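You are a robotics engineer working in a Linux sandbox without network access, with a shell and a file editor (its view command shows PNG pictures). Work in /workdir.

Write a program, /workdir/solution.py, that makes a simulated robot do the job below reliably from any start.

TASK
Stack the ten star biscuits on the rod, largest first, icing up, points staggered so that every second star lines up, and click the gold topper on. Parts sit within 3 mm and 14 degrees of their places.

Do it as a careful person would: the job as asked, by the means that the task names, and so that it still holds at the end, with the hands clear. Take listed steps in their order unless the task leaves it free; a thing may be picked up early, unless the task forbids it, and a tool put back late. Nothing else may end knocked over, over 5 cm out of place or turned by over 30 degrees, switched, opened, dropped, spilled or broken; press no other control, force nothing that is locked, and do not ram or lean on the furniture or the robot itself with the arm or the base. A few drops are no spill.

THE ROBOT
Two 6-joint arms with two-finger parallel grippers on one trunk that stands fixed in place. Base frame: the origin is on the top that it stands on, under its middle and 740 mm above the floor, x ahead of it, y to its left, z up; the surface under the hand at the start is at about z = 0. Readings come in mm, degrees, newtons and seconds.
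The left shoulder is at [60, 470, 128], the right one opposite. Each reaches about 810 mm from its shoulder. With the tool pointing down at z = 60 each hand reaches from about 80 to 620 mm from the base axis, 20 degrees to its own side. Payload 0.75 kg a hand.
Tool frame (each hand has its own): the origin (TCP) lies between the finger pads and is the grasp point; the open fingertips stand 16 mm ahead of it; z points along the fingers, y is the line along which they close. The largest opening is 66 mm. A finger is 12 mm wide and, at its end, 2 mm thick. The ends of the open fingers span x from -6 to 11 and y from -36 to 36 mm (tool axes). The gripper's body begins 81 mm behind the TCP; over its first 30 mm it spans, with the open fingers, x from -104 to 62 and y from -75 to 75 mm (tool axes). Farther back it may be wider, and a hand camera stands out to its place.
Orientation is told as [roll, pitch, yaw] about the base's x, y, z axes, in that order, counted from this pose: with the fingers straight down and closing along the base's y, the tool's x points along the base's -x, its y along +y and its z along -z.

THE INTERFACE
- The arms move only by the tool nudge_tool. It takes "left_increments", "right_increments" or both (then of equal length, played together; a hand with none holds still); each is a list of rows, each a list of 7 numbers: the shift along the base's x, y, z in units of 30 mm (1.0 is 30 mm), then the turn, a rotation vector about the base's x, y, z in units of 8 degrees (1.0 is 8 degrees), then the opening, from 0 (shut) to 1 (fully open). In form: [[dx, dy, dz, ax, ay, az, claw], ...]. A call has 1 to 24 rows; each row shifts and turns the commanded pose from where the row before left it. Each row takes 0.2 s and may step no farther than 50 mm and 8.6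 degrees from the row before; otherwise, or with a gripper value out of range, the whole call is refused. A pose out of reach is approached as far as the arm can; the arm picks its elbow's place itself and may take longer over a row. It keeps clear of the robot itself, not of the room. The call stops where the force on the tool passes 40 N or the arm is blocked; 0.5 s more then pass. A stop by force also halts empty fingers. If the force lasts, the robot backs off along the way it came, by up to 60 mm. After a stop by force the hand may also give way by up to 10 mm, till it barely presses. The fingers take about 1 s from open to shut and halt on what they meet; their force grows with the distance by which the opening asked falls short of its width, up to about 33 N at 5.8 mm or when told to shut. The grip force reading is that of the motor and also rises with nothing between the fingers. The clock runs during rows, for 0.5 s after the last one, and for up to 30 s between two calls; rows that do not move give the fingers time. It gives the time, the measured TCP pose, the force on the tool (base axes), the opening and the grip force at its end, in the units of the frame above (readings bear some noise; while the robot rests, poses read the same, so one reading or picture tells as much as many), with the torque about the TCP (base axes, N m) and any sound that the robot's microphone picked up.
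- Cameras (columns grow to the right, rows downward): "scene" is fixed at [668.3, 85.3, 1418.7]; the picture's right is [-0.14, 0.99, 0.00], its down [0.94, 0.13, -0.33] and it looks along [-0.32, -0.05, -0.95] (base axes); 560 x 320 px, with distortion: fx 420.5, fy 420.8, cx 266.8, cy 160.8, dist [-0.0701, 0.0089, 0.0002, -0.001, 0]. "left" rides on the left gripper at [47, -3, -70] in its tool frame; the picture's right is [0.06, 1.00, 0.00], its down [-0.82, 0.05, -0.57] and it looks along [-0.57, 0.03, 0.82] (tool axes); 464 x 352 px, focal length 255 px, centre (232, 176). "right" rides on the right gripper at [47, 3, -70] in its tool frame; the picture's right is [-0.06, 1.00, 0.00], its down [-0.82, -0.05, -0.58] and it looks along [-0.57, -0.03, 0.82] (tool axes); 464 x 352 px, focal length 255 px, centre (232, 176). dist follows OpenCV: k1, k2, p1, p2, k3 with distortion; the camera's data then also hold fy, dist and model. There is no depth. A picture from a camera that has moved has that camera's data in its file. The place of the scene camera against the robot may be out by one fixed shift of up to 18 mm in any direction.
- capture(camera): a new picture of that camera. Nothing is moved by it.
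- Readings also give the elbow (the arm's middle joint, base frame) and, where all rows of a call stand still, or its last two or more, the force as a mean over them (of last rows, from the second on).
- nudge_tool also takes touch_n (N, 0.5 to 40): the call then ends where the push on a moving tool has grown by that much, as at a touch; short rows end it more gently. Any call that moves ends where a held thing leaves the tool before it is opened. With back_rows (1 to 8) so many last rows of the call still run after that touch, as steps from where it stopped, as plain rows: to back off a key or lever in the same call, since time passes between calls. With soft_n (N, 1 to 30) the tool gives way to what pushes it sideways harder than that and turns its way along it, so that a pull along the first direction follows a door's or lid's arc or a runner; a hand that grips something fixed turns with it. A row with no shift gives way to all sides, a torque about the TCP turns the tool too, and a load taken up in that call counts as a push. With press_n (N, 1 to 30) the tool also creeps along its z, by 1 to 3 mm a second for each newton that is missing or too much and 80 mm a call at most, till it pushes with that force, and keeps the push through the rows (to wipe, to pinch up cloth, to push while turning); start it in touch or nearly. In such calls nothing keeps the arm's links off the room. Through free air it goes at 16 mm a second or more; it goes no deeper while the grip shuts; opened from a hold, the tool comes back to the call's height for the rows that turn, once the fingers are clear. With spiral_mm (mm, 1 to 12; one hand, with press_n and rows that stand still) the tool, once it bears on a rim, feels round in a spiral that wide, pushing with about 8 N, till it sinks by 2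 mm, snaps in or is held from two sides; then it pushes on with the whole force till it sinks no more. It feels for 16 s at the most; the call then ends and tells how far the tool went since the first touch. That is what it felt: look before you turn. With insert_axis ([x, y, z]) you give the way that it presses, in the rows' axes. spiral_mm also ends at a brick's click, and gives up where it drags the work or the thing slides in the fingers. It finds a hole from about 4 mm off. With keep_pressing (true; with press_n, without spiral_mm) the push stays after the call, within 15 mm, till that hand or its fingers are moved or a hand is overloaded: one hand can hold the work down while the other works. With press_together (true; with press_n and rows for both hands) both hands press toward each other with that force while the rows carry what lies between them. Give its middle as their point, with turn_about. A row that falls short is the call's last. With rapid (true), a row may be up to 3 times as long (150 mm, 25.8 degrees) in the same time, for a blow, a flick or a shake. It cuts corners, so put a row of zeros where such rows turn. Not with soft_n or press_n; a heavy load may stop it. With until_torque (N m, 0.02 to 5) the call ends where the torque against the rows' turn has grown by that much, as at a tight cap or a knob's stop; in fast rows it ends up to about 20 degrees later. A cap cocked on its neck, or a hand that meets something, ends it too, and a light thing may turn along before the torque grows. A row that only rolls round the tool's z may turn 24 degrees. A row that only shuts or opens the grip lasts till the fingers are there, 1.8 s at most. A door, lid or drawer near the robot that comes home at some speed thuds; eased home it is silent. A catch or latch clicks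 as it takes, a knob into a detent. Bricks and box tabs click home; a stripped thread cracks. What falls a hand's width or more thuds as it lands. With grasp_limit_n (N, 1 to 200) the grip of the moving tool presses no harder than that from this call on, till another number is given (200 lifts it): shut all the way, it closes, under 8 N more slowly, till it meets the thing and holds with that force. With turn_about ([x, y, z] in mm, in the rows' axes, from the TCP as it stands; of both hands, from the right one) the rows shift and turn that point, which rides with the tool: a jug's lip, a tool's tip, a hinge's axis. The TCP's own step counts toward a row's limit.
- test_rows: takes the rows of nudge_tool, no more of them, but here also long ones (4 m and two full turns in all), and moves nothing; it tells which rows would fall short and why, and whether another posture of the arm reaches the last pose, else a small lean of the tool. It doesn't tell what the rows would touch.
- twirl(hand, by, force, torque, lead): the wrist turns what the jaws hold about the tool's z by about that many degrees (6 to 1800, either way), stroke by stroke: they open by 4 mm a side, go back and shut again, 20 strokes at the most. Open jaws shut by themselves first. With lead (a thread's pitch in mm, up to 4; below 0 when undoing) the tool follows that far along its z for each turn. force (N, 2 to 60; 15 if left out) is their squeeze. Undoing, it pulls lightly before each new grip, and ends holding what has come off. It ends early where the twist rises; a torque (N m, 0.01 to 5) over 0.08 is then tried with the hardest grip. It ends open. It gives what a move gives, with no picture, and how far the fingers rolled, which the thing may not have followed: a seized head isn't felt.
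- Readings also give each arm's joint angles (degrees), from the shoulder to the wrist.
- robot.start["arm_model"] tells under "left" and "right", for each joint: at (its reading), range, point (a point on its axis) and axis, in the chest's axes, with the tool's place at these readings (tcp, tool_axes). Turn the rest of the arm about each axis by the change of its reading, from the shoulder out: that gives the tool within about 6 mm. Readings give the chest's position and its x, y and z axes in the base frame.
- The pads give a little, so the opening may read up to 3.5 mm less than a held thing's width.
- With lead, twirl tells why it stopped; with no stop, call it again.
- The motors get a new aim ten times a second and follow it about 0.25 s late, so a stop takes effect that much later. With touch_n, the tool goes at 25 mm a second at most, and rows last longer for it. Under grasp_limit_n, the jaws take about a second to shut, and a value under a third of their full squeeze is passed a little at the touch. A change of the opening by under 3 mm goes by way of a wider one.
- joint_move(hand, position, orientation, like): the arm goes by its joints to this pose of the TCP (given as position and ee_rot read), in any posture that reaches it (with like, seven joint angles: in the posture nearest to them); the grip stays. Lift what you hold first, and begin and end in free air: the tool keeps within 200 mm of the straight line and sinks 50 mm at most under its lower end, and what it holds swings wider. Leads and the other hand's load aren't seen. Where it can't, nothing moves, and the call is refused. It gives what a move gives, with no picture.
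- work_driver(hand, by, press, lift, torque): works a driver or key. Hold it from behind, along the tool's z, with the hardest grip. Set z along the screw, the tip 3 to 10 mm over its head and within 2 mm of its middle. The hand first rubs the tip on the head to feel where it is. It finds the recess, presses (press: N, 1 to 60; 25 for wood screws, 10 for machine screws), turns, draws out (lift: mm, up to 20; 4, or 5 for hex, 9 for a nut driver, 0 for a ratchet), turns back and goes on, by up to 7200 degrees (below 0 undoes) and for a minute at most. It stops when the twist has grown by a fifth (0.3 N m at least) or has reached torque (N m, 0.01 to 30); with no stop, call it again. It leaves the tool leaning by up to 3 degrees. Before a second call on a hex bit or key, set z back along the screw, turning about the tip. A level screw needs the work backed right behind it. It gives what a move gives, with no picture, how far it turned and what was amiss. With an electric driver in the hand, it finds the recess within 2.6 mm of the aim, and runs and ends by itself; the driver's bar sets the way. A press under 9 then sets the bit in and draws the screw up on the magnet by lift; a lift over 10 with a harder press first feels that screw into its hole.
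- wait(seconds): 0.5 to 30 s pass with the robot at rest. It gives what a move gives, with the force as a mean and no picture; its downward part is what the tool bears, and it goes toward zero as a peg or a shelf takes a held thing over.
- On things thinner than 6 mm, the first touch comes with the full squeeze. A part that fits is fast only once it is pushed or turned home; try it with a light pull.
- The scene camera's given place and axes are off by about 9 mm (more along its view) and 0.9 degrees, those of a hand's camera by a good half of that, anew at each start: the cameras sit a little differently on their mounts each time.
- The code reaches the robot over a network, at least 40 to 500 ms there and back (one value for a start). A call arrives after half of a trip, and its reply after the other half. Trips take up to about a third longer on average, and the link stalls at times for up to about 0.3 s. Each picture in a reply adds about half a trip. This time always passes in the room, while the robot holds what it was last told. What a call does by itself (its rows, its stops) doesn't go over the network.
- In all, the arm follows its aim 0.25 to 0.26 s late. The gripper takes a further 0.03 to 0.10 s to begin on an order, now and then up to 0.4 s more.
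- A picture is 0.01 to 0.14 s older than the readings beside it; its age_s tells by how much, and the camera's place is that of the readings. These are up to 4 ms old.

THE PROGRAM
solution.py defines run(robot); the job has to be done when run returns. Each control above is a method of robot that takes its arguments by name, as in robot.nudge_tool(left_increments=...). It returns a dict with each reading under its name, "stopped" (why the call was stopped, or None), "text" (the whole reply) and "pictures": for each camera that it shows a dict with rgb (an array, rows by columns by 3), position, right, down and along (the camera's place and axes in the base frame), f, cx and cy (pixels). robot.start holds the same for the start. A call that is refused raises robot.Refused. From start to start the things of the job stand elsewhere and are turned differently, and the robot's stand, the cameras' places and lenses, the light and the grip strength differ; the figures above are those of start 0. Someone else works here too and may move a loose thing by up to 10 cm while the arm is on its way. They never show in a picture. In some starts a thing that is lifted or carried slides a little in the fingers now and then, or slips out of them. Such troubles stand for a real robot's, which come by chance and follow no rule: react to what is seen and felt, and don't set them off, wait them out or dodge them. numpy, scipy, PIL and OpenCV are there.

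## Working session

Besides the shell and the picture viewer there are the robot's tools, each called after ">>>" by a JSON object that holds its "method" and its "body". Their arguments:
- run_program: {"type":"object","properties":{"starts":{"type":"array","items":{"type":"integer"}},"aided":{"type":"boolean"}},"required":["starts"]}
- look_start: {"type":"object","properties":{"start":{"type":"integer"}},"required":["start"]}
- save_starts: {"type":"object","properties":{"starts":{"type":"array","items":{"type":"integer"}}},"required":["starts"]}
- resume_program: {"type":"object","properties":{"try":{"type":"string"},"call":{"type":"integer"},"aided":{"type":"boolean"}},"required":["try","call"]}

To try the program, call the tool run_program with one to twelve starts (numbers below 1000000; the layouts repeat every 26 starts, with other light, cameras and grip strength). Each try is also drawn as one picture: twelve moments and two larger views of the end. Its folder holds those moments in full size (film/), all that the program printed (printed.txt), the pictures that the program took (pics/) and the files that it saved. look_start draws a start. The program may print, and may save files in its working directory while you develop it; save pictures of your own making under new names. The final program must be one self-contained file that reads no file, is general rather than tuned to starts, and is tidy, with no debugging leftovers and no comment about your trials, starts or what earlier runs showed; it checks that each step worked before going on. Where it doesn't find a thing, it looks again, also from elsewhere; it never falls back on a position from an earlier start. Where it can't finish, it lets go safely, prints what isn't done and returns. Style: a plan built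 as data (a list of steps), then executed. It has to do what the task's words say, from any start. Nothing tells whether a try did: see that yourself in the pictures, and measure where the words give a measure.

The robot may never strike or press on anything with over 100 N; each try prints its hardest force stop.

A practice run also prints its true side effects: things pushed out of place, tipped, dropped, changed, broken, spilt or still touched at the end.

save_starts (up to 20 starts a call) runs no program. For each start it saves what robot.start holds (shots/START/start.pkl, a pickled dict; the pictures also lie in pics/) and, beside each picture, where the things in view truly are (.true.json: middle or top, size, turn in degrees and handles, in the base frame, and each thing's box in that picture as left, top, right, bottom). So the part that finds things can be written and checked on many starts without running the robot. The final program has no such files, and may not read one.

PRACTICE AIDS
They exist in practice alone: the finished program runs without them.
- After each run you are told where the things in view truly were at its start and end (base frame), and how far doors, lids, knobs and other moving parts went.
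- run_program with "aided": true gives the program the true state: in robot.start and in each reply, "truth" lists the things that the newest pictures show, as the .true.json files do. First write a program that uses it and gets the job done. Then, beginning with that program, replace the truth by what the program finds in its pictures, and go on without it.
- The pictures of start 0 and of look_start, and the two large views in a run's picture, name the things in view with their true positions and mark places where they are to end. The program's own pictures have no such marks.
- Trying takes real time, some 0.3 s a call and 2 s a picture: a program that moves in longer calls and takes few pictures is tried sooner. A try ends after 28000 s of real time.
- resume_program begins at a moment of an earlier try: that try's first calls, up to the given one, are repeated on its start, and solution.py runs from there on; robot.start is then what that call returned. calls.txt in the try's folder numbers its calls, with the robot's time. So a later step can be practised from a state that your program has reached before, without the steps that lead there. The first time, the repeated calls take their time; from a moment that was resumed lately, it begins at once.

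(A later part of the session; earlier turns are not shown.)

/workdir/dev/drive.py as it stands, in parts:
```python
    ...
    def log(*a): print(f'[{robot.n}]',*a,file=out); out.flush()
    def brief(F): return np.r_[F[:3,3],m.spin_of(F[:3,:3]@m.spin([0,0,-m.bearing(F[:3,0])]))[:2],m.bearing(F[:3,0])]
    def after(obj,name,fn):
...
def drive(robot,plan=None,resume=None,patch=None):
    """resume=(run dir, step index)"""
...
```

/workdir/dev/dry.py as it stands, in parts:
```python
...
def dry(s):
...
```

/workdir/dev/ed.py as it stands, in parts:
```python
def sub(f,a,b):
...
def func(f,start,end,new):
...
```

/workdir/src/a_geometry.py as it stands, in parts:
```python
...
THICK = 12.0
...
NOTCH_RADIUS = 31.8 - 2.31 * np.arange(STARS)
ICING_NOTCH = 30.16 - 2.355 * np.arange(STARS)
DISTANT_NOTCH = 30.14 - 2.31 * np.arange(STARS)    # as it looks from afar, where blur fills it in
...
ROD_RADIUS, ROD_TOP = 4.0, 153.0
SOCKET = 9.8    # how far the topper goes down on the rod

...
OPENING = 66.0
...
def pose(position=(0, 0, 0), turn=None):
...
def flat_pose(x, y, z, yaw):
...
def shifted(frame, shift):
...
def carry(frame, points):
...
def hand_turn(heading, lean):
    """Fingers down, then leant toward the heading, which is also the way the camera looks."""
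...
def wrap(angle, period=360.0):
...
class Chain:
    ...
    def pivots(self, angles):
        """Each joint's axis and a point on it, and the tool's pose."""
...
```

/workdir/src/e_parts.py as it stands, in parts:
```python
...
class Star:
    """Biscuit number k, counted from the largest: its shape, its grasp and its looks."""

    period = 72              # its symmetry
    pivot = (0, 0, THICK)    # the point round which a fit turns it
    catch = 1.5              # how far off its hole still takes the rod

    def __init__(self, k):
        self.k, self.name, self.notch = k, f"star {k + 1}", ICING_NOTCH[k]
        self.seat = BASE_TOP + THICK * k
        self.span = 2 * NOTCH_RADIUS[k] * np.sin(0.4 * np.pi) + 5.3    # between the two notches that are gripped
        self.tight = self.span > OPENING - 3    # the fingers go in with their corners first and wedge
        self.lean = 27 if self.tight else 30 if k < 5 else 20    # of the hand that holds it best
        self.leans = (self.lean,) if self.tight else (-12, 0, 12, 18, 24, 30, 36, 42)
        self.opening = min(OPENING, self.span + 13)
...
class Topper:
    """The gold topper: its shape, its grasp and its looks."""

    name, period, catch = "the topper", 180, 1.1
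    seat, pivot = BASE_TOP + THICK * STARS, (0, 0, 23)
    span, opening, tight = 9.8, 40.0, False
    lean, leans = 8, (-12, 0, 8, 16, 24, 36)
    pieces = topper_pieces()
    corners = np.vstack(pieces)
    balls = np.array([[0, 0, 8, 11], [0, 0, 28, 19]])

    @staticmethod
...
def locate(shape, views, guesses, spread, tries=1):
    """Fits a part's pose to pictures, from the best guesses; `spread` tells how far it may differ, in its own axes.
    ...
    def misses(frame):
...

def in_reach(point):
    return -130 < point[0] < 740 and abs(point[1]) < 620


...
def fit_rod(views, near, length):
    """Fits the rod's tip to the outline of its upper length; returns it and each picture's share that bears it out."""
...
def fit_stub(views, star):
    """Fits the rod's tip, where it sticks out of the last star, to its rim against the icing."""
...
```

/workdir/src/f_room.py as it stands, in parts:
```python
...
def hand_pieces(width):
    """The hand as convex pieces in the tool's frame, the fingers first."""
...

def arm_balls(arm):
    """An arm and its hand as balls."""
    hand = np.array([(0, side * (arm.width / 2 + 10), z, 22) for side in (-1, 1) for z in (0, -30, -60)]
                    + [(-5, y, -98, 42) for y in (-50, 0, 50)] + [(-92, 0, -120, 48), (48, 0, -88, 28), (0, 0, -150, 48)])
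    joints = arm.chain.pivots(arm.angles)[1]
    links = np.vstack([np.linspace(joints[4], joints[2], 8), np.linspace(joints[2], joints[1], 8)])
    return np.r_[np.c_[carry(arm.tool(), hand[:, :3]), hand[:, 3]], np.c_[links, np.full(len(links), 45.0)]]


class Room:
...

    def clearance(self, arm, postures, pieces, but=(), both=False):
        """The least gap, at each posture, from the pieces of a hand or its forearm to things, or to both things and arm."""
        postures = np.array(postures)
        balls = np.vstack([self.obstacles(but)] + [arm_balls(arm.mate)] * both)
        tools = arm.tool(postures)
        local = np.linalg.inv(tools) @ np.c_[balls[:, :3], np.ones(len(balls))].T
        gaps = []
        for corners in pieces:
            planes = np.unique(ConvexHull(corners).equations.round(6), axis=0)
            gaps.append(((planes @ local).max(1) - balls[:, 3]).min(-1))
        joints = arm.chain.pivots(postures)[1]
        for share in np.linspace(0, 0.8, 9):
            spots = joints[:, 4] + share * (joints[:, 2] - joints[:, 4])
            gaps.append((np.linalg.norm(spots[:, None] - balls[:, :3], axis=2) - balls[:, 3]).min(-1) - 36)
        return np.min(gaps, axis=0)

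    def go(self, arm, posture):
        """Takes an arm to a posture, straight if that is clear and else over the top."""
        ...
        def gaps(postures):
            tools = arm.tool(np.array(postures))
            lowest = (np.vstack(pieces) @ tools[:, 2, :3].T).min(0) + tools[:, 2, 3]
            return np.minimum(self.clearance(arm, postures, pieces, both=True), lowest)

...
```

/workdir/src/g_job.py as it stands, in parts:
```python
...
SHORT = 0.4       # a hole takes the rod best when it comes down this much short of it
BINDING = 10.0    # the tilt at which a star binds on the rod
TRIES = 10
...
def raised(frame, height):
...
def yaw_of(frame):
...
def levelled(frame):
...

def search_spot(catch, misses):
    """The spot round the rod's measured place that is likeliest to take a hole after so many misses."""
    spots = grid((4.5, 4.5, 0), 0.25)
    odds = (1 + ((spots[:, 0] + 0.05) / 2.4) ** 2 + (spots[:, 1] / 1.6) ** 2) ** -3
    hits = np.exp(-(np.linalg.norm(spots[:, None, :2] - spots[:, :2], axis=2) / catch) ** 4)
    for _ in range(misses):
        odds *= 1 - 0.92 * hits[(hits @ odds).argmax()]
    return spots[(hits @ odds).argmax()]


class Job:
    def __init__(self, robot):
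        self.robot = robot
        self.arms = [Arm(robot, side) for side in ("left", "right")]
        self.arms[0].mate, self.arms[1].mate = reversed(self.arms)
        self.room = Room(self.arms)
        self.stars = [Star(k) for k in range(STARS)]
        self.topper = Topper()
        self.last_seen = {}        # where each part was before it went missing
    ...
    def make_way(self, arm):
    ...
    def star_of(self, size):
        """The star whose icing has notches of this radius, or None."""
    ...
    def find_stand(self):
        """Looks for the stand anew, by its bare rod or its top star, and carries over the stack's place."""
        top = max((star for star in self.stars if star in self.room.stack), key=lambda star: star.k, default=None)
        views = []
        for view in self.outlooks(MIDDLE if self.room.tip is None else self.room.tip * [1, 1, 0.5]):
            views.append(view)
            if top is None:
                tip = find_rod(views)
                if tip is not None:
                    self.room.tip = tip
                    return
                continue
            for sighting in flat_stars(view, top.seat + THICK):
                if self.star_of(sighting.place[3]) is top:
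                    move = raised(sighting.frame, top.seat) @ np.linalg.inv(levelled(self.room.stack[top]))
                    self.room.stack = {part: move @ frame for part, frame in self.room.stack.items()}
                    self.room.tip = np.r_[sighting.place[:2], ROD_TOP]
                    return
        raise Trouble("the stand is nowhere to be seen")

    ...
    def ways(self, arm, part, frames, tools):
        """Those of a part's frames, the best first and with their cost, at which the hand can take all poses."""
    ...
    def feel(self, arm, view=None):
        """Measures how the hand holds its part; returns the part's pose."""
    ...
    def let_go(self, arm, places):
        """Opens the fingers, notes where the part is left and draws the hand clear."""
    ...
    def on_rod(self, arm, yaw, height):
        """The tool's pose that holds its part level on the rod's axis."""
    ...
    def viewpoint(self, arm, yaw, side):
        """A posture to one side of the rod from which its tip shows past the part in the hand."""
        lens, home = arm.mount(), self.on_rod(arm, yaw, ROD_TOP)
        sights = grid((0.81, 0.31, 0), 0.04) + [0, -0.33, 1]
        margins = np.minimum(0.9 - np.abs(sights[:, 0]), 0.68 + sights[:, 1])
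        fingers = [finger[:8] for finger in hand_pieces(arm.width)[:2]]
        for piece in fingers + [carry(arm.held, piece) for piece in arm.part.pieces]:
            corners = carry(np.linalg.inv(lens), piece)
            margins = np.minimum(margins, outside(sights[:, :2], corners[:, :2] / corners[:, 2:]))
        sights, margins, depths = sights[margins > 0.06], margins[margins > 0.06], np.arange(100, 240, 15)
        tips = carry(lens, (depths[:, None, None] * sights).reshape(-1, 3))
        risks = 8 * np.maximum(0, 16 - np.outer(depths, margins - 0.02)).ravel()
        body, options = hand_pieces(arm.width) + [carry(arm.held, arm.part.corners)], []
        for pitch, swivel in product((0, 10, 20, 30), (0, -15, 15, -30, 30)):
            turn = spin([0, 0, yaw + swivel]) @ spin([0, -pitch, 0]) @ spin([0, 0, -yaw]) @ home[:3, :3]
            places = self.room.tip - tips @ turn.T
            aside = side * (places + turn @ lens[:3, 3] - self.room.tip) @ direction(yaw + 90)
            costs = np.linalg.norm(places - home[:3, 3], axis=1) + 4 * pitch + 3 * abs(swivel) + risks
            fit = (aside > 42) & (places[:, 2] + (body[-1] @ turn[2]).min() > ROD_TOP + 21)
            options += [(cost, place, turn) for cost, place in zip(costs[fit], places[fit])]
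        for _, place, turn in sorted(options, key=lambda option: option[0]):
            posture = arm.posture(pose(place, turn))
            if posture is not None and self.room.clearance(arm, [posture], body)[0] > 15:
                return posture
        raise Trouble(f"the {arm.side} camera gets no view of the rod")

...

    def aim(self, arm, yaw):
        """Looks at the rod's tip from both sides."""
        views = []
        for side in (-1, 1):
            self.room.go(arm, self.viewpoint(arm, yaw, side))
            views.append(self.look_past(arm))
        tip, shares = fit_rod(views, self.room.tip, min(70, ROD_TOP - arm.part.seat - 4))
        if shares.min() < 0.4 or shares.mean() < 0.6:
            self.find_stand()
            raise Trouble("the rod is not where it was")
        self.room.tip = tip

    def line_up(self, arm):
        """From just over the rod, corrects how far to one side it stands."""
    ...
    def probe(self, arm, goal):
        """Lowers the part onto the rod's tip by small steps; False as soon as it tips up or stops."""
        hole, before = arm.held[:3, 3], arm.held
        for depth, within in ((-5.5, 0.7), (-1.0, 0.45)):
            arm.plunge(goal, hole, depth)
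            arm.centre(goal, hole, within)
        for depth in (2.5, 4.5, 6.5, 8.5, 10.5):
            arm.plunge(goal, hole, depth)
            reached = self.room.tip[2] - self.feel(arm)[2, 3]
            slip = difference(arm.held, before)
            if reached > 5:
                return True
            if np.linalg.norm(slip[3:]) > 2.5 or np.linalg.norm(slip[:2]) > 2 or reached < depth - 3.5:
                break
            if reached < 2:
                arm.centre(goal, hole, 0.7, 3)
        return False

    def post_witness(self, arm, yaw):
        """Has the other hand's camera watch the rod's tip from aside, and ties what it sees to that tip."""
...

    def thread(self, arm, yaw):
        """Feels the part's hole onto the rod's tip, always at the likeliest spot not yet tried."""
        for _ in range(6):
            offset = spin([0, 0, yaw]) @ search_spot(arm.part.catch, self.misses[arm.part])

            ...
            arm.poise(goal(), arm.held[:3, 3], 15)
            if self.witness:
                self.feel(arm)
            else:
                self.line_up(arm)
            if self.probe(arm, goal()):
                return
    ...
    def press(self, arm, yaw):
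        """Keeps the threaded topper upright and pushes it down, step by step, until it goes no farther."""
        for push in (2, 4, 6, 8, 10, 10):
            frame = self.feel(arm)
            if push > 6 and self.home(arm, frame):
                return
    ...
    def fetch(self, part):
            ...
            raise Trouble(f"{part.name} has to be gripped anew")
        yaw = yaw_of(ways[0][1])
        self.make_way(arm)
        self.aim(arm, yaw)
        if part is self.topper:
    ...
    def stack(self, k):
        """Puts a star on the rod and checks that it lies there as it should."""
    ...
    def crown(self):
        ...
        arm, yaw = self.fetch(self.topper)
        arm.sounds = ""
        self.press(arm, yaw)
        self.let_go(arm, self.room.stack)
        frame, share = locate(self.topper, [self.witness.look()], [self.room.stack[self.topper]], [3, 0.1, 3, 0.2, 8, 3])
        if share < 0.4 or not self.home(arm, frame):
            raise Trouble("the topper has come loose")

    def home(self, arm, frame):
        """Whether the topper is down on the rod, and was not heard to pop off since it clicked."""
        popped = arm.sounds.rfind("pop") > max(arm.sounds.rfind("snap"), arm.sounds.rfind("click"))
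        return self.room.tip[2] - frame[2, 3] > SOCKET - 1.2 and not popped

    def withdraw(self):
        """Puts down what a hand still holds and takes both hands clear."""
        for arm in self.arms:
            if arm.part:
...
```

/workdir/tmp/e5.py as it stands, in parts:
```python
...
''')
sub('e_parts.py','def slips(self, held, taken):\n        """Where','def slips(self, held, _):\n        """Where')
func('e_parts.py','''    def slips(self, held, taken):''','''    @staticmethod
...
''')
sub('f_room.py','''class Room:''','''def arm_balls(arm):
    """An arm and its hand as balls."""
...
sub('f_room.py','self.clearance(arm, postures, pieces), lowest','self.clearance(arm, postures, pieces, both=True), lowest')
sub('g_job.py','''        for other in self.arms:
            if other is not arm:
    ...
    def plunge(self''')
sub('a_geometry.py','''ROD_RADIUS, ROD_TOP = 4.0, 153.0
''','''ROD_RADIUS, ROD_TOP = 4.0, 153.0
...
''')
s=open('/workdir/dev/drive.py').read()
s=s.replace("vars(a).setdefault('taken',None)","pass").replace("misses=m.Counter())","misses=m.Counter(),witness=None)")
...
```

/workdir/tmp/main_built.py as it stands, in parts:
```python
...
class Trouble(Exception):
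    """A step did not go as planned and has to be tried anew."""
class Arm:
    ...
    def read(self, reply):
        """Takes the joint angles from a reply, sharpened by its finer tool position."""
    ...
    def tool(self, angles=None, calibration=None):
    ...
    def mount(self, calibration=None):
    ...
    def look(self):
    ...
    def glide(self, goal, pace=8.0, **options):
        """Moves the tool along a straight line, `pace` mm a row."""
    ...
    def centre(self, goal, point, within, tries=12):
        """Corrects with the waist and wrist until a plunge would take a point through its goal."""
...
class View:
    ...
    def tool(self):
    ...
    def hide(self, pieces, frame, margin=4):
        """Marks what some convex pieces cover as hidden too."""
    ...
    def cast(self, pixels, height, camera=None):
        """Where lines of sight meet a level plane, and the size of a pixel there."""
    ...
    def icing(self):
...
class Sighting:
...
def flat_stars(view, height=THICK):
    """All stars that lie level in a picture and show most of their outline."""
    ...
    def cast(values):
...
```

```bash
cd /workdir && cat dev/drive.py dev/dry.py dev/ed.py dev/wrap.py dev/off.py dev/lt.py; ls /workdir; ls /workdir/runs 2>/dev/null | tail -20
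```

```text
"""dev driver: logging + checkpoints around the real program"""
import os; os.environ.setdefault('OMP_NUM_THREADS','1')
import sys,pickle,functools,traceback,time,numpy as np
import wrap
np.set_printoptions(precision=2,suppress=True,linewidth=200)
def instrument(m,robot,out):
    def log(*a): print(f'[{robot.n}]',*a,file=out); out.flush()
    def brief(F): return np.r_[F[:3,3],m.spin_of(F[:3,:3]@m.spin([0,0,-m.bearing(F[:3,0])]))[:2],m.bearing(F[:3,0])]
    def after(obj,name,fn):
        f=getattr(obj,name)
        @functools.wraps(f)
        def g(*a,**k):
            r=f(*a,**k)
            try: fn(r,*a,**k)
            except Exception as e: log('logfail',name,repr(e))
            return r
        setattr(obj,name,g)
    def loc(r,shape,views,*a,**k):
        v=views[-1]; H=np.linalg.inv(next((x.tool() for x in m.JOB.arms if x.part is shape),v.tool))@r[0]; lev=m.hand_turn(0,24)
        log('  locate',shape.name,brief(r[0]).round(1),'%.2f'%r[1],'in hand',brief(m.pose((0,0,0),lev)@H).round(1),'w',v.width)
    after(m,'locate',loc)
    after(m,'fit_rod',lambda r,views,g,*a,**k:log('  rod',r[0],'share',r[1]))
    def err(arm,goal):
        T=arm.tool();p=arm.held[:3,3] if arm.part else m.TIP_FRONT;B=m.spin([0,0,-m.bearing(-goal[:3,0])])
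        return np.r_[B@(m.carry(T,p)-m.carry(goal,p)),B@m.difference(T,goal)[3:]]
    after(m.Arm,'glide',lambda r,arm,goal,*a,**k:log(' glide z=%.1f'%goal[2,3],'err',err(arm,goal).round(1),'F',arm.force))
    def err2(arm,goal,p):
        B=m.spin([0,0,-m.bearing(-goal[:3,0])]); e=-arm.miss(goal,p); return np.r_[B@e[:3],B@e[3:]].round(1)
    after(m.Arm,'centre',lambda r,arm,goal,p,*a,**k:log(' centre','err',err2(arm,goal,p),'q',arm.angles.round(0)))
    after(m.Arm,'plunge',lambda r,arm,goal,p,d:log(' plunge %.1f'%d,'err',err2(arm,goal,p),'F',arm.force))
    after(m.Arm,'grip',lambda r,arm,w,**k:log(' grip %.1f'%w,'->',arm.width,arm.reply[arm.side+'_grip_force']))
    def ch(r,job,part,*a,**k): r[1] and log('choose',part.name,r[1].side,brief(r[2]),'lean',r[3],'cost %.1f'%r[0])
    after(m.Job,'choose',ch)
    after(m.Job,'probe',lambda r,job,arm,g:log('PROBE',arm.part.name,arm.side,r))
    after(m.Job,'line_up',lambda r,job,arm:log('LINEUP',job.room.tip,job.misses[arm.part]))
    after(m.Job,'straighten',lambda r,job,arm,*a:log('STRAIGHTEN',m.lean_of(arm.held).round(1),a))
    after(m.Arm,'read',lambda r,arm,reply:reply.get('heard') and log('HEARD',reply['heard']))
    after(m.Job,'post_witness',lambda r,job,arm,yaw:log('LINEUP',job.room.tip,'witness',job.witness.tool()[:3,3].round(),brief(job.witness.tool())[5].round(),yaw))
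    fol=m.Arm.follow; rec=open('follow.pkl','wb')
    def follow(arm,postures,**k):
        b,l=arm.angles.copy(),arm.lag.copy(); fol(arm,postures,**k)
        rows=robot.last.get(arm.side+'_increments'); pickle.dump(dict(n=robot.n,side=arm.side,before=b,lag=l,path=np.array(postures),after=arm.angles,lag2=arm.lag,F=arm.force,load=arm.chain.load(b),held=bool(arm.part)),rec); rec.flush()
    m.Arm.follow=follow
    for name in ('survey','stack','crown','withdraw','recover'):
        def w(f):
            def g(*a,**k):
                try: return f(*a,**k)
                except m.Trouble: raise
                except Exception: log('BUG',traceback.format_exc()); print('BUG'); raise
            return g
        setattr(m.Job,name,w(getattr(m.Job,name)))
    init=m.Trouble.__init__
    def ti(s,*a): init(s,*a); log('TROUBLE',*a); print(robot.n,*a)
    m.Trouble.__init__=ti
    return log
def drive(robot,plan=None,resume=None,patch=None):
    """resume=(run dir, step index)"""
    m=wrap.build(True); robot=wrap.Logged(robot); out=open('log.txt','w'); log=instrument(m,robot,out); m.log=log
    if patch: patch(m)
    first=0
    if resume:
        first=resume[1]; robot.n,job=pickle.load(open(f'/workdir/runs/{resume[0]}/ck{first}.pkl','rb')); job.robot=robot
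        for a in job.arms: a.robot=robot; pass
        for st in job.stars: st.__init__(st.k)
        job.arms[0].mate,job.arms[1].mate=job.arms[::-1]
        for key,val in dict(last_seen={},misses=m.Counter(),witness=None).items(): vars(job).setdefault(key,val)
    else: job=m.Job(robot)
    m.JOB=job
    for i,(step,*args) in list(enumerate(plan(m) if plan else [p[1:] for p in m.PLAN]))[first:]:
        pickle.dump((robot.n,job),open(f'ck{i}.pkl','wb')); log('=== step',i,step if isinstance(step,str) else '',args)
        try:
            if callable(step): step(job,*args)
            elif hasattr(job,'attempt'):
                t=job.attempt(step,*args)
                if t: print('gave up at',step,args,repr(t)); break
            else: getattr(job,step)(*args)
        except Exception as e:
            traceback.print_exc(file=out); print('failed at',step,args,repr(e)); break
    pickle.dump((robot.n,job),open(f'ck99.pkl','wb'))
    out.close()
"""planner dry run on the true layouts"""
import sys,time; sys.path.insert(0,'/workdir/dev')
from off import *
def dry(s):
    r=R(); r.start=pickle.load(open(f'/workdir/shots/{s}/start.pkl','rb')); job=m.Job(r); L=layout(s); room=job.room; out=[]; worst=[99]
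    def travel(arm,*ps):
        pieces=m.hand_pieces(arm.width)+([m.carry(arm.held,arm.part.corners)] if arm.part else [])
        c=[arm.angles,*ps]; path=np.vstack([np.linspace(a,b,20) for a,b in zip(c,c[1:])])
        if room.tip is not None: worst[0]=min(worst[0],room.clearance(arm,path,pieces).min())
        arm.angles=np.array(ps[-1])
    m.Arm.travel=travel
    for a in job.arms: a.angles=m.polar_posture(a,*m.PARKED)
    for k in range(10):
        if k not in L: return print(s,'star',k,'unknown')
        room.loose[job.stars[k]]=m.flat_pose(L[k][0],L[k][1],0,L[k][2])
    t=L['star topper']; room.loose[job.topper]=m.flat_pose(t[0],t[1],0,t[2]); room.tip=np.r_[L['biscuit tree stand'][:2],153.]
    for part in job.stars+[job.topper]:
        try:
            worst[0]=99; t0=time.process_time()
            _,arm,frame,lean=job.choose(part,room.loose[part]); job.make_way(arm); arm.width=66
            room.go(arm,arm.posture(m.raised(frame@part.gate(lean),45)))
            arm.part,arm.held=part,np.linalg.inv(part.grasp(lean)); del room.loose[part]; arm.width=part.span; arm.claw=0
            arm.angles=arm.posture(m.raised(frame@part.grasp(lean),45))
            ways=job.ways_on(arm,part,part.grasp(lean))
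            if not ways: raise m.Trouble('no way on')
            yaw=m.yaw_of(ways[0][1])
            for side in (-1,1): room.go(arm,job.viewpoint(arm,yaw,side))
            out.append(f'{arm.side[0]}{lean}'+(f'(gap {worst[0]:.0f})' if worst[0]<8 else '')+(f'(cost {ways[0][0]:.0f})' if ways[0][0]>4 else '')+(f'({time.process_time()-t0:.0f}s)' if time.process_time()-t0>4 else ''))
        except m.Trouble as e:
            out.append(f'[{part.name}: {e}]'); room.loose.pop(part,None); yaw=0 if part is job.topper or not part.k else job.right_yaw(part); ways=None
        room.stack[part]=m.flat_pose(*room.tip[:2],part.seat,yaw)
        if ways: arm.angles=arm.posture(m.raised(room.stack[part]@part.grasp(lean),16)@m.pose([0,0,-45]))
        arm.part=None; arm.width=part.opening
    print(s,*out,flush=True)
if __name__=='__main__':
    for s in map(int,sys.argv[1:]): dry(s)
def sub(f,a,b):
    f='/workdir/src/'+f; s=open(f).read(); assert s.count(a)==1,(f,a,s.count(a)); open(f,'w').write(s.replace(a,b))
def func(f,start,end,new):
    f='/workdir/src/'+f; s=open(f).read(); i=s.index(start); j=s.index(end,i+1) if end else len(s); open(f,'w').write(s[:i]+new+s[j:])
"""dev harness: logs replies, builds main from src/*.py"""
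import glob,pickle,time,types,sys,os
def source(): return ''.join(open(f).read() for f in sorted(glob.glob('/workdir/src/*.py')))
def build(save=False):
    m=types.ModuleType('main'); sys.modules['main']=m; s=source()
    path='/workdir/tmp/main_built.py'
    if save: path=os.path.abspath('main_built.py')
    open(path,'w').write(s); exec(compile(s,path,'exec'),m.__dict__); return m
class Logged:
    def __init__(s,robot): s._r=robot; s.start=robot.start; s.Refused=robot.Refused; s.n=0; s.f=open('replies.pkl','wb'); pickle.dump(('start',{},robot.start),s.f)
    def __getattr__(s,name):
        if name.startswith('__'): raise AttributeError(name)
        fn=getattr(s._r,name)
        def call(**kw):
            r=fn(**kw); s.n+=1; s.last=kw; pickle.dump((name,kw,r),s.f); s.f.flush(); return r
        return call
    def __reduce__(s): return (str,('robot',))
def replies(d):
    f=open(d+'/replies.pkl','rb'); out=[]
    while True:
        try: out.append(pickle.load(f))
        except EOFError: return out
import sys,pickle; sys.path.insert(0,'/workdir/dev')
import wrap; m=wrap.build(); import numpy as np, cv2
from layouts import layout
np.set_printoptions(precision=2,suppress=True,linewidth=170)
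class R: pass
def load(d):
    rep=wrap.replies(d); r=R(); r.start=rep[0][2]
    arms={s:m.Arm(r,s) for s in('left','right')}; views=[]
    for i,(name,kw,x) in enumerate(rep[1:],1):
        if name=='capture':
            if kw['camera']=='scene': continue
            a=arms[kw['camera']]; v=m.View(a,x['pictures'][a.side],a.angles); v.n=i; views.append(v)
        elif 'left_position' in x:
            for a in arms.values():
                if a.side+'_increments' in kw or name=='wait': a.read(x)
    return r,arms,views
def draw(v,pts=(),scale=2,cols=((0,0,255),(255,0,0),(0,255,255),(255,0,255))):
    im=cv2.resize(v.rgb.astype(np.uint8)[:,:,::-1],None,fx=scale,fy=scale,interpolation=cv2.INTER_CUBIC)
    for P,c in zip(pts,cols):
        for p in np.reshape(P,(-1,2)):
            if np.isfinite(p).all() and np.abs(p).max()<3000: cv2.circle(im,(int(p[0]*scale),int(p[1]*scale)),1,c,-1)
    return im
def sheet(ims,cols,out='/workdir/tmp/a.png'):
    ims=list(ims)
    while len(ims)%cols: ims.append(ims[0]*0)
    cv2.imwrite(out,np.vstack([np.hstack(ims[i:i+cols]) for i in range(0,len(ims),cols)]))
def loadck(d,ck=99):
    """job from a checkpoint + the views of that run, with that job's calibration"""
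    _,job=pickle.load(open(f'/workdir/runs/{d}/ck{ck}.pkl','rb')); rep=wrap.replies('/workdir/runs/'+d); views={}
    first=min(int(l[1:l.index(']')]) for l in open(f'/workdir/runs/{d}/log.txt') if l[0]=='[')
    arms={a.side:a for a in job.arms}
    for i,(name,kw,x) in enumerate(rep):
        if name=='capture':
            if kw['camera']=='scene': continue
            a=arms[kw['camera']]; p=x['pictures'][a.side]; views[first+i]=m.View(a,p,a.angles)
        elif 'left_position' in x:
            for a in arms.values(): a.read(x)
    return job,views
"""log with truth: lt.py RUN from to part"""
import sys; sys.path.insert(0,'/workdir/dev')
from tr import *
d=glob.glob(f'/workdir/runs/{sys.argv[1]}')[0]; a,b=int(sys.argv[2]),int(sys.argv[3]); k=sys.argv[4]; k=int(k) if k.isdigit() else k
T=truths(d); done=-1
first=int(re.match(r'\[(\d+)',open(d+'/log.txt').readline()).group(1))
for l in open(d+'/log.txt'):
    if l[0]!='[': continue
    n=int(l[1:l.index(']')])
    if a<=n<=b:
        s=re.sub(r' +',' ',l.rstrip()).replace('[ ','[').replace(' ]',']').replace(' locate','').replace('the topper','T')[:125]
        if 'locate' in l and n!=done:
            done=n; s+=' || '+' '.join('%g'%round(x,1) for x in T[n-first].get(k,[]))+' | '+' '.join('%g'%x for x in T[n-first].get('rod',[]))
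        print(s)
dev
pics
runs
shots
solution.py
src
start0
tmp
045_start11
045_start12
045_start13
045_start14
045_start15
045_start16
045_start17
045_start7
045_start9
046_start17
047_start16
047_start18
047_start19
047_start2
047_start20
047_start22
047_start23
047_start24
047_start25
047_start3
```

```bash
cd /workdir && cat tmp/td.py; echo ------; cat tmp/tg.py; echo ------; cat tmp/tb.py; echo -----; cat dev/tr.py; echo ----; cat dev/show.py; cat dev/layouts.py
```

```text
import sys; sys.path.insert(0,'/workdir/tmp')
from tc import *
ims=[]
for s,job,caps in D:
    star=job.stars[-1]
    for i,c in enumerate(caps):
        if c['rod'] is None or c['loc'] is None: continue
        vs=[]
        for cc in (caps[i-1],c):
            a,v=setup(job,cc); l=cc['loc']; v.hide(job.topper.pieces,m.flat_pose(*l[:3],l[5])); vs.append(v)
        G=job.room.stack[star]; g=[m.shifted(G,x) for x in m.grid((10,10,4),2)]
        F,sh=m.locate(star,vs,g,[4,4,4,.5,.5,4]); tip=m.fit_stub(vs,F)
        each=[]
        for v in vs:
            f,_=m.locate(star,[v],[F],[2,2,.05,.3,.3,2]); t=m.fit_stub([v],f); each.append((t-f[:3,3])[:2])
        T=c['T']; tr=(T['rod'][:2]-T[9][:2]) if 9 in T and 'rod' in T else None
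        print(s,c['n'],'sh %.2f'%sh,'z %.1f'%(tip[2]),'old',(c['rod'][:3]-tip).round(1),'stub-star',(tip-F[:3,3])[:2],*each,'true',tr)
        if len(ims)<16 and c['n']<560:
          for v in vs:
            p=v.project([tip])[0].astype(int); im=cv2.copyMakeBorder(v.rgb.astype(np.uint8)[:,:,::-1],60,60,60,60,0)[p[1]+35:p[1]+85,p[0]+35:p[0]+85]
            im=cv2.resize(im,None,fx=6,fy=6,interpolation=cv2.INTER_CUBIC)
            for q in (v.project(tip+m.ring(3.6,-.7,24))-[p[0]-25,p[1]-25])*6: cv2.circle(im,(int(q[0]),int(q[1])),1,(255,0,0),-1)
            ims.append(im)
sheet(ims,4)
------
import sys; sys.path.insert(0,'/workdir/tmp')
from tc import *
allr=[]
for s,job,caps in D:
    if s==25: continue
    star=job.stars[-1]; top=job.topper; job.witness=None
    for i,c in enumerate(caps):
        if c['rod'] is not None and c['loc'] is not None:
            vs=[]
            for cc in (caps[i-1],c):
                a,v=setup(job,cc); l=cc['loc']; v.hide(top.pieces,m.flat_pose(*l[:3],l[5])); vs.append(v)
            G=job.room.stack[star]; g=[m.shifted(G,x) for x in m.grid((10,10,4),2)]
            F,sh=m.locate(star,vs,g,[4,4,4,.5,.5,4]); tip=m.fit_stub(vs,F); holder=a; a.part=top
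            # in-hand pose: rotation from the log of the first pick, position from own camera
            a.held=np.linalg.inv(a.tool())@m.pose(l[:3],m.spin([*l[3:5],0])@m.spin([0,0,l[5]])); job.witness=None; job.feel(a,vs[-1] if 0 else setup(job,c)[1]); own=a.held.copy()
        elif c['rod'] is not None:
            w,v=setup(job,c)
            W,sh=m.locate(star,[v],[m.shifted(F,x) for x in m.grid((14,14,0),2)],[5,5,.01,.3,.3,4]); w.calibration[9:12]+=F[:3,3]-W[:3,3]; job.witness=w
            print(s,c['n'],'tie',(F[:3,3]-W[:3,3]).round(1),'sh %.2f'%sh); rows=[]
        elif job.witness and c['side']==job.witness.side:
            w,v=setup(job,c); T=c['T']
            if holder.width>20: P,sh=m.locate(top,[v],[m.flat_pose(*tip[:2],tip[2]-9.5,m.yaw_of(last))],[2,.02,3,.2,8,3]); tag="rel"; job.witness=None
            else:
                try: P=last=job.feel(holder,v); tag=''
                except m.Trouble: print('  lost',c['n']); continue
            if 'top' not in T or 'rod' not in T: continue
            h=m.direction(m.yaw_of(P)); mid=m.carry(P,[0,0,23])-tip; tr=T['top'][:3]-T['rod'][:3]-[0,0,76]
            rows.append((c['n'],(mid-tr)@h,(mid-tr)[2],m.tilt_of(P),T['top'][4],m.difference(holder.held,own)[4])); allr.append(rows[-1])
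            if tag: print('   released depth %.1f tilt %.1f'%((tip-P[:3,3])[2],m.tilt_of(P)),T['top'][2])
            if i+1==len(caps) or caps[i+1]['side']!=c['side'] or tag:
                A=np.array(rows); print('   dx %.1f±%.1f dz %.1f±%.1f'%(A[:,1].mean(),A[:,1].std(),A[:,2].mean(),A[:,2].std()),'tilt',' '.join('%.0f/%.0f'%tuple(r[3:5]) for r in A[:14])); print('   pitch',' '.join('%.0f'%r[5] for r in A))
------
"""collect topper-stage data: per run, per fetch: aim views, witness views (picture, angles of both arms, truth)"""
import sys,re; sys.path.insert(0,'/workdir/dev')
from off import *
from tr import truths,nums
out=[]
for s in (2,3,16,18,19,20,22,24,25):
    d=f'runs/047_start{s}'; n0,job=pickle.load(open(d+'/ck11.pkl','rb')); T=truths(d); L=open(d+'/log.txt').read().split('=== step 11')[1].splitlines()
    loc={}; rods={}
    for l in L:
        if not l.startswith('['): continue
        n=int(l[1:l.index(']')])
        if 'locate the topper' in l: loc[n]=nums(re.findall(r'\[([^\]]*)\]',l)[1])
        if ' rod [' in l: rods[n]=nums(l.split('rod')[1])
    f=open(d+'/replies.pkl','rb'); i=-1; caps=[]; arms={a.side:a for a in job.arms}
    while True:
        try: name,kw,r=pickle.load(f)
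        except EOFError: break
        i+=1
        if i<n0-1: continue
        if name=='capture':
            if i in loc or i in rods: caps.append(dict(n=i,side=kw['camera'],pic=r['pictures'][kw['camera']],state={k:(a.angles.copy(),a.width) for k,a in arms.items()},T=T[i],loc=loc.get(i),rod=rods.get(i)))
        else:
            for a in job.arms: a.read(r)
    job.robot=None
    for a in job.arms: a.robot=None; a.reply=None
    out.append((s,job,caps))
pickle.dump(out,open('tmp/tb.pkl','wb'))
for s,job,caps in out: print(s,' '.join(f"{c['n']}{c['side'][0]}{'R' if c['rod'] is not None else ''}{'' if c['loc'] is not None else '-'}" for c in caps))
-----
"""truth helpers for aided runs"""
import sys,re,glob,pickle,numpy as np
sys.path.insert(0,'/workdir/dev'); import wrap
nums=lambda s:np.array(list(map(float,re.findall(r'-?\d+\.?\d*',s))))
def truths(d):
    """per call: dict k->(hole x,y,z mid,yaw,tilt), 'rod', 'top'"""
    cache=d+'/truths.pkl'
    try: return pickle.load(open(cache,'rb'))
    except FileNotFoundError: pass
    out=[]; f=open(d+'/replies.pkl','rb')
    while True:
        try: name,kw,r=pickle.load(f)
        except EOFError: break
        T={}
        tr=r.get('truth') or []
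        if isinstance(tr,dict): tr=tr.get('things',[])
        for t in tr:
            n=t['name']; c=t['centre']
            if n=='iced star biscuit':
                k=int(round((116-max(t['size'][:2]))/8.35)); R=61-4.4*k; a=np.radians(t['yaw']+90)
                T[k]=np.array((c[0]-0.08*R*np.cos(a),c[1]-0.08*R*np.sin(a),c[2],t['yaw']+90,t.get('tilt',0)))
            elif 'stand' in n: T['rod']=np.array((*c,t['yaw'],t.get('tilt',0)))
            elif 'topper' in n: T['top']=np.array((*c,t['yaw'],t.get('tilt',0)))
        out.append(T)
    pickle.dump(out,open(cache,'wb')); return out
if __name__=='__main__':
  for run in sys.argv[1:]:
    for d in sorted(glob.glob(f'/workdir/runs/{run}*')):
        T=truths(d); print(d[14:]); seq=[]; rod=None; last=None
        for l in open(d+'/log.txt'):
            if l[0]!='[': continue
            n=int(l[1:l.index(']')])
            if 'LINEUP' in l: tip=nums(l[l.index('UP ['):].split(']')[0]); seq=[]; pre=last
            if 'locate' in l:
                g=re.findall(r'\[([^\]]*)\]',l); f=nums(g[1]); h=nums(g[2]); last=(n,f,h)
                if seq and seq[-1][0]==n: seq.pop()
                seq.append(last)
            if 'PROBE' in l:
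                o=[]; name=l.split('PROBE')[1].strip(); k='top' if 'topper' in name else int(name.split()[1])-1
                for n,f,h in [pre]+seq:
                    c,s=np.cos(np.radians(f[5])),np.sin(np.radians(f[5])); e=f[:3]-tip
                    t=''
                    rod=next((T[i]['rod'] for i in range(n,-1,-1) if 'rod' in T[i]))
                    if k in T[n]:
                        q=T[n][k][:3]-rod[:3]-[0,0,76+(23 if k=='top' else 6)]; t='|%.1f %.1f %.0f'%(c*q[0]+s*q[1],-s*q[0]+c*q[1],q[2])
                    o.append('(%.1f %.1f %.1f p%.0f%s)'%(c*e[0]+s*e[1],-s*e[0]+c*e[1],e[2],h[4],t))
                print(' ',n,name.replace('star ','').replace('the topper','T').replace('right','R').replace('left','L').replace('True','ok').replace('False','NO'),*o)
----
import sys; sys.path.insert(0,'/workdir/dev')
from off import *
job,views=loadck(sys.argv[1]); cols=int(sys.argv[2]); sc=float(sys.argv[3])
ims=[]
for n in map(int,sys.argv[4:]):
    im=cv2.resize(views[n].rgb.astype(np.uint8)[:,:,::-1],None,fx=sc,fy=sc,interpolation=cv2.INTER_CUBIC); cv2.putText(im,str(n),(5,18),0,.6,(0,0,255),2); ims.append(im)
sheet(ims,cols)
import json,numpy as np
def layout(s):
    T={}
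    for cam in ('scene','left','right'):
        for t in json.load(open(f'/workdir/shots/{s}/pics/000_{cam}.true.json'))['things']:
            n=t['name']
            if n=='iced star biscuit':
                k=int(round((116-t['size'][0])/8.35)); R=61-4.4*k; a=np.radians(t['yaw']+90)
                T[k]=(t['centre'][0]-0.08*R*np.cos(a),t['centre'][1]-0.08*R*np.sin(a),t['yaw']+90)
            else: T[n]=(t['centre'][0],t['centre'][1],t['yaw'])
    return T
```

```bash
cd /workdir && cp -r src tmp/src_047 && cat > tmp/e6.py <<'EOF'
import sys; sys.path.insert(0,'/workdir/dev')
from ed import *
sub('a_geometry.py','ICING_NOTCH = 30.16 - 2.355 *','ICING_NOTCH = 30.14 - 2.342 *')
sub('a_geometry.py','SOCKET = 9.8 ','SOCKET = 9.2 ')
sub('e_parts.py','''    catch = 1.5              # how far off its hole still takes the rod
''','''    play = 2.5               # how far it may seem to turn in the fingers without having met anything
''')
sub('e_parts.py','name, period, catch = "the topper", 180, 1.1','name, period, play = "the topper", 180, 6.0')
sub('f_room.py','''def arm_balls(arm):
    """An arm and its hand as balls."""''','''def arm_balls(arm, angles):
    """An arm and its hand, in some posture, as balls."""''')
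sub('f_room.py','joints = arm.chain.pivots(arm.angles)[1]\n    links','joints = arm.chain.pivots(angles)[1]\n    links')
sub('f_room.py','carry(arm.tool(), hand[:, :3])','carry(arm.tool(angles), hand[:, :3])')
sub('f_room.py','''but=(), both=False):
        """The least gap, at each posture, from the pieces of a hand or its forearm to things, or to both things and arm."""''',
'''but=(), mate=None):
        """The least gap, at each posture, from a hand's pieces or its forearm to things, and to its mate in a posture."""''')
sub('f_room.py','[arm_balls(arm.mate)] * both)','([] if mate is None else [arm_balls(arm.mate, mate)]))')
sub('f_room.py','pieces, both=True)','pieces, mate=arm.mate.angles)')
g='g_job.py'
func(g,'def search_spot','class Job','''def search_spot(misses):
    """The spot round the rod's measured place that is likeliest to take a hole after so many misses."""
    spots = grid((4.5, 4.5, 0), 0.25)
    odds = (1 + ((spots[:, 0] + 0.05) / 1.5) ** 2 + (spots[:, 1] / 1.1) ** 2) ** -3
    hits = np.exp(-(np.linalg.norm(spots[:, None, :2] - spots[:, :2], axis=2) / CATCH) ** 4)
    for _ in range(misses):
        odds *= 1 - 0.7 * hits[(hits @ odds).argmax()]
    return spots[(hits @ odds).argmax()]


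''')
sub(g,'''BINDING = 10.0 ''','''CATCH = 1.15      # how far off that spot it still does
BINDING = 10.0 ''')
sub(g,'search_spot(arm.part.catch, self.misses[arm.part])','search_spot(self.misses[arm.part])')
sub(g,'''            for sighting in flat_stars(view, top.seat + THICK):
                if self.star_of(sighting.place[3]) is top:
                    move = raised(sighting.frame, top.seat) @ np.linalg.inv(levelled(self.room.stack[top]))
                    self.room.stack = {part: move @ frame for part, frame in self.room.stack.items()}
                    self.room.tip = np.r_[sighting.place[:2], ROD_TOP]
                    return
''','''            seen = find_level(top, view, top.seat)
            if seen is not None:
                move = levelled(seen) @ np.linalg.inv(levelled(self.room.stack[top]))
                self.room.stack = {part: move @ frame for part, frame in self.room.stack.items()}
                self.room.tip = np.r_[seen[:2, 3], ROD_TOP]
                return
''')
sub('e_parts.py','''def in_reach(point):''','''def find_level(star, view, height):
    """The pose of a star that lies level at some height, or None."""
    spots = [view.cast(area, height + THICK)[0].mean(0) for _, area in view.icing()]
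    guesses = [flat_pose(*(spot[:2] + shift), height, yaw) for spot in spots if in_reach(spot)
               for shift in grid((8, 8), 4) for yaw in range(0, 72, 8)]
    frame, share = locate(star, [view], guesses, [5, 5, 2, 0.3, 0.3, 8], 3) if guesses else (None, 0)
    return frame if share > 0.7 else None


def in_reach(point):''')
sub(g,'''        for _, place, turn in sorted(options, key=lambda option: option[0]):
            posture = arm.posture(pose(place, turn))
            if posture is not None and self.room.clearance(arm, [posture], body)[0] > 15:
                return posture
''','''        options.sort(key=lambda option: option[0])
        for elbow, (_, place, turn) in product((30, 0), options):    # a stretched arm is the least true
            posture = arm.posture(pose(place, turn))
            if posture is not None and posture[2] > elbow and self.room.clearance(arm, [posture], body)[0] > 15:
                return posture
''')
sub(g,'''    def aim(self, arm, yaw):''','''    def locate_top(self, views, rise):
        """The last star's pose in some pictures, up to `rise` higher or lower than known, or None."""
        guesses = [shifted(self.room.stack[self.stars[-1]], shift) for shift in grid((12, 12, rise), 2)]
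        frame, share = locate(self.stars[-1], views, guesses, [5, 5, rise + 0.01, 0.3, 0.3, 4])
        return frame if share > 0.5 else None

    def aim(self, arm, yaw):''')
sub(g,'''        tip, shares = fit_rod(views, self.room.tip, min(70, ROD_TOP - arm.part.seat - 4))
        if shares.min() < 0.4 or shares.mean() < 0.6:
            self.find_stand()
            raise Trouble("the rod is not where it was")
        self.room.tip = tip
''','''        if arm.part is self.topper:
            top = self.locate_top(views, 4)
            if top is not None:
                self.room.stack[self.stars[-1]], self.room.tip = top, fit_stub(views, top)
                return
        else:
            tip, shares = fit_rod(views, self.room.tip, min(70, ROD_TOP - arm.part.seat - 4))
            if shares.min() > 0.4 and shares.mean() > 0.6:
                self.room.tip = tip
                return
        self.find_stand()
        raise Trouble("the rod is not where it was")
''')
sub(g,'''        hole, before = arm.held[:3, 3], arm.held
''','''        hole, before, arm.sounds = arm.held[:3, 3], arm.held, ""
''')
sub(g,'np.linalg.norm(slip[3:]) > 2.5 or','np.linalg.norm(slip[3:]) > arm.part.play or')
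sub(g,'''                arm.centre(goal, hole, 0.7, 3)
        return False
''','''                arm.centre(goal, hole, 0.7, 3)
        return self.room.tip[2] - self.feel(arm)[2, 3] > 5
''')
func(g,'    def post_witness','    def thread','''    def lookout(self, arm, yaw):
        """A posture in which the other hand's camera sees the held part on the rod's tip from aside, or None."""
        other, holder, options = arm.mate, arm.posture(self.on_rod(arm, yaw, ROD_TOP + 25)), []
        lens, pieces = other.mount(), hand_pieces(OPENING)
        for heading, lean, distance in product(range(0, 360, 10), (25, 35), range(200, 330, 20)):
            turn, askew = hand_turn(heading, lean), abs(wrap(heading - yaw - 90, 180))
            camera = self.room.tip - distance * turn @ lens[:3, :3] @ [0, -0.27, 0.96]
            if askew < 50 and holder is not None:
                options.append((askew + distance / 2 - lean, pose(camera - turn @ lens[:3, 3], turn)))
        for _, goal in sorted(options, key=lambda option: option[0]):
            posture = other.posture(goal)
            if posture is not None and self.room.clearance(other, [posture], pieces, mate=holder)[0] > 25:
                return posture
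        return None

    def post_witness(self, arm, yaw):
        """Has the other hand's camera watch from aside if it can, and ties what it sees to the last star."""
        other, posture = arm.mate, self.lookout(arm, yaw)
        arm.glide(self.on_rod(arm, yaw, ROD_TOP + 25))
        if posture is not None:
            other.claw = 1.0
            self.room.go(other, posture)
            view = other.look()
            view.hide(arm.part.pieces, arm.tool() @ arm.held)
            top = self.locate_top([view], 0)
            if top is not None:
                other.calibration[9:12] += (self.room.stack[self.stars[-1]] - top)[:3, 3]
                self.witness = other

''')
sub(g,'''            if self.witness:
                self.feel(arm)
            else:
                self.line_up(arm)
''','''            if arm.part is self.topper:
                self.feel(arm)
            else:
                self.line_up(arm)
''')
sub(g,'''        for push in (2, 4, 6, 8, 10, 10):
            frame = self.feel(arm)
            if push > 6 and''','''        for push in (2, 4.5, 7, 9, 11, 11, 11):
            frame = self.feel(arm)
            if push > 7 and''')
sub(g,'''        yaw = yaw_of(ways[0][1])
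        self.make_way(arm)
''','''        yaws = [yaw_of(frame) for cost, frame in ways if cost < ways[0][0] + 6]
        yaw = next((yaw for yaw in yaws if part is not self.topper or self.lookout(arm, yaw) is not None), yaws[0])
        self.make_way(arm)
''')
func(g,'''        arm.sounds = ""
        self.press''','    def withdraw','''        self.press(arm, yaw)
        self.let_go(arm, self.room.stack)
        guess = flat_pose(*self.room.tip - [0, 0, SOCKET], yaw)
        spread = [2, 0.02, 3, 0.2, 8, 3] if self.witness else [0.02, 2, 3, 8, 0.2, 3]    # only what the camera can tell
        frame, share = locate(self.topper, [(self.witness or arm).look()], [guess], spread)
        if share < 0.4 or not self.home(arm, frame):
            raise Trouble("the topper has come loose")

    def home(self, arm, frame):
        """Whether the topper is down on the rod; a click that was heard bears that out, a pop since then belies it."""
        click, pop = max(arm.sounds.rfind("snap"), arm.sounds.rfind("click")), arm.sounds.rfind("pop")
        return click >= pop and self.room.tip[2] - frame[2, 3] > SOCKET - (2.5 if click > pop else 1.0)

''')
EOF
python tmp/e6.py && python - <<'EOF'
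import sys; sys.path.insert(0,'/workdir/dev')
from off import *
print([tuple(m.search_spot(i)[:2]) for i in range(30)])
EOF
python - <<'EOF'
import re
s=open('/workdir/dev/drive.py').read()
s=s.replace("""log('LINEUP',job.room.tip,'witness',job.witness.tool()[:3,3].round(),brief(job.witness.tool())[5].round(),yaw))""","""log('LINEUP',job.room.tip,'witness',job.witness and (job.witness.tool()[:3,3].round(),brief(job.witness.tool())[5].round()),yaw))
    after(m,'fit_stub',lambda r,views,g:log('  stub',r))""")
open('/workdir/dev/drive.py','w').write(s)
s=open('/workdir/dev/dry.py').read()
s=s.replace("""            yaw=m.yaw_of(ways[0][1])
""","""            yaws=[m.yaw_of(f) for c,f in ways if c<ways[0][0]+6]
            yaw=next((y for y in yaws if part is not job.topper or job.lookout(arm,y) is not None),yaws[0])
            if part is job.topper and job.lookout(arm,yaw) is None: out.append('NO-WITNESS')
""")
s=s.replace("""            for side in (-1,1): room.go(arm,job.viewpoint(arm,yaw,side))
""","""            el=[]
            for side in (-1,1): room.go(arm,job.viewpoint(arm,yaw,side)); el.append(arm.angles[2])
            if min(el)<30: out.append('elbow%.0f'%min(el))
            if part is job.topper and job.lookout(arm,yaw) is not None:
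                arm.angles=arm.posture(job.on_rod(arm,yaw,178)); room.go(arm.mate,job.lookout(arm,yaw))
""")
open('/workdir/dev/dry.py','w').write(s)
EOF
(python dev/dry.py $(seq 0 12) > tmp/dry1.txt 2>&1 & python dev/dry.py $(seq 13 25) > tmp/dry2.txt 2>&1; wait); cat tmp/dry1.txt tmp/dry2.txt
```

```text
[(np.float64(0.0), np.float64(0.0)), (np.float64(-0.25), np.float64(0.0)), (np.float64(0.75), np.float64(0.0)), (np.float64(-1.0), np.float64(0.0)), (np.float64(1.0), np.float64(0.0)), (np.float64(-1.0), np.float64(-0.5)), (np.float64(-0.25), np.float64(1.25)), (np.float64(0.5), np.float64(-1.25)), (np.float64(-1.75), np.float64(0.5)), (np.float64(1.5), np.float64(0.5)), (np.float64(-1.0), np.float64(-1.25)), (np.float64(1.75), np.float64(-0.75)), (np.float64(0.25), np.float64(1.25)), (np.float64(-2.25), np.float64(0.0)), (np.float64(2.25), np.float64(0.75)), (np.float64(-1.25), np.float64(1.25)), (np.float64(0.25), np.float64(-1.5)), (np.float64(-2.0), np.float64(-1.25)), (np.float64(1.0), np.float64(1.75)), (np.float64(2.5), np.float64(-0.75)), (np.float64(0.0), np.float64(-0.25)), (np.float64(-2.75), np.float64(0.75)), (np.float64(1.25), np.float64(-1.75)), (np.float64(-1.0), np.float64(2.0)), (np.float64(-1.0), np.float64(-2.0)), (np.float64(-3.0), np.float64(-0.75)), (np.float64(3.0), np.float64(0.5)), (np.float64(1.5), np.float64(1.75)), (np.float64(-0.5), np.float64(0.5)), (np.float64(-2.5), np.float64(1.75))]
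0 r27(cost 5) r30 l30 r24 l24 r18 r18 r18 l18 r18 l16
1 r27(cost 4) r30 l30 r30 l24 r24 l18 r18 l18 l18 l24(4s)
2 r27(cost 4) l30(4s) l30 l24 l30(5s) r18 l18 r18 r18 l18 l8(6s)
3 r27(cost 4) l30 l24 r30 l24 r18 l18 r18 r18 r18 r8(5s)
4 r27(cost 4) r30 l24 r30 l24(gap 2) r18 l18 r18 l18 l18 r8(4s)
5 r27(gap 5)(cost 5) r30 l30 r24 l24 r18 l18 r18 l18 r18 r8
6 r27(gap -4) l30 l30 l30 l30 r18 r18 r18(5s) l18 r24(gap 8) l8
7 r27 l24 l30 r30 l18 l18 l18 r24 l18 r24 l0(4s)
8 r27(cost 4) r30 l30 r24 l30 r18 r18 r18 l30 r24 r8(5s)
9 r27(gap 4) l30 l24 r24 l24 r18 r18 r18 l18 r18 l8(5s)
10 r27(cost 4) r30 l30 r24 l12 r30 r18 r18 l18 r18 r8
11 r27 l30 l24 r30 l24 r18 l18 l18 l18 r18 l8
12 r27(gap -5)(cost 5) r30 l30 r24 l30 r18 l18 l18 l18 r18 l8
13 r27(cost 5) r30 l30 r24 r30 r18 r24 r18 l18 r18 l16
14 r27(cost 4) r30 l30 l30 l30(5s) r18 l24 r18 l18 l36 l16
15 r27 l30 l24 r30 l30(gap 7) r18 l18 r18 l18 l18 l8
16 r27(cost 4) r30(4s) l30 r24 l30 r18 l18 r18 r18 r18 l16
17 r27(cost 4) l30(4s) l30 r24 r24 r18 l24 r18 r18 r18 l16(7s)
18 r27(cost 4) r30 l30 r24 l36(gap 5) r12 l18 r18 l18 r18 r0
19 r27 l30 l30 l30 l12 l18 l18 r18(gap 6) l18 r18 l8
20 r27(cost 5) r30 l30 r24 l24 r18 r30 r18 l18 r18 r8
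21 star 9 unknown
22 r27(gap -4)(cost 4) r30 l24 r24 l24 r18 l18 r18 l18 r18 l8(5s)
23 r27(cost 5) r30 l36 r24 l30 r18 r24 r18 l24 r18 l24
24 r27(cost 4) r30 l30 r24 l30 l24 r18 l18 l18 r18 l8
25 r27(gap 2) l30 l24 l30 l18(gap 0)(5s) l18 l18 r18 r18 r18 l8(4s)
```

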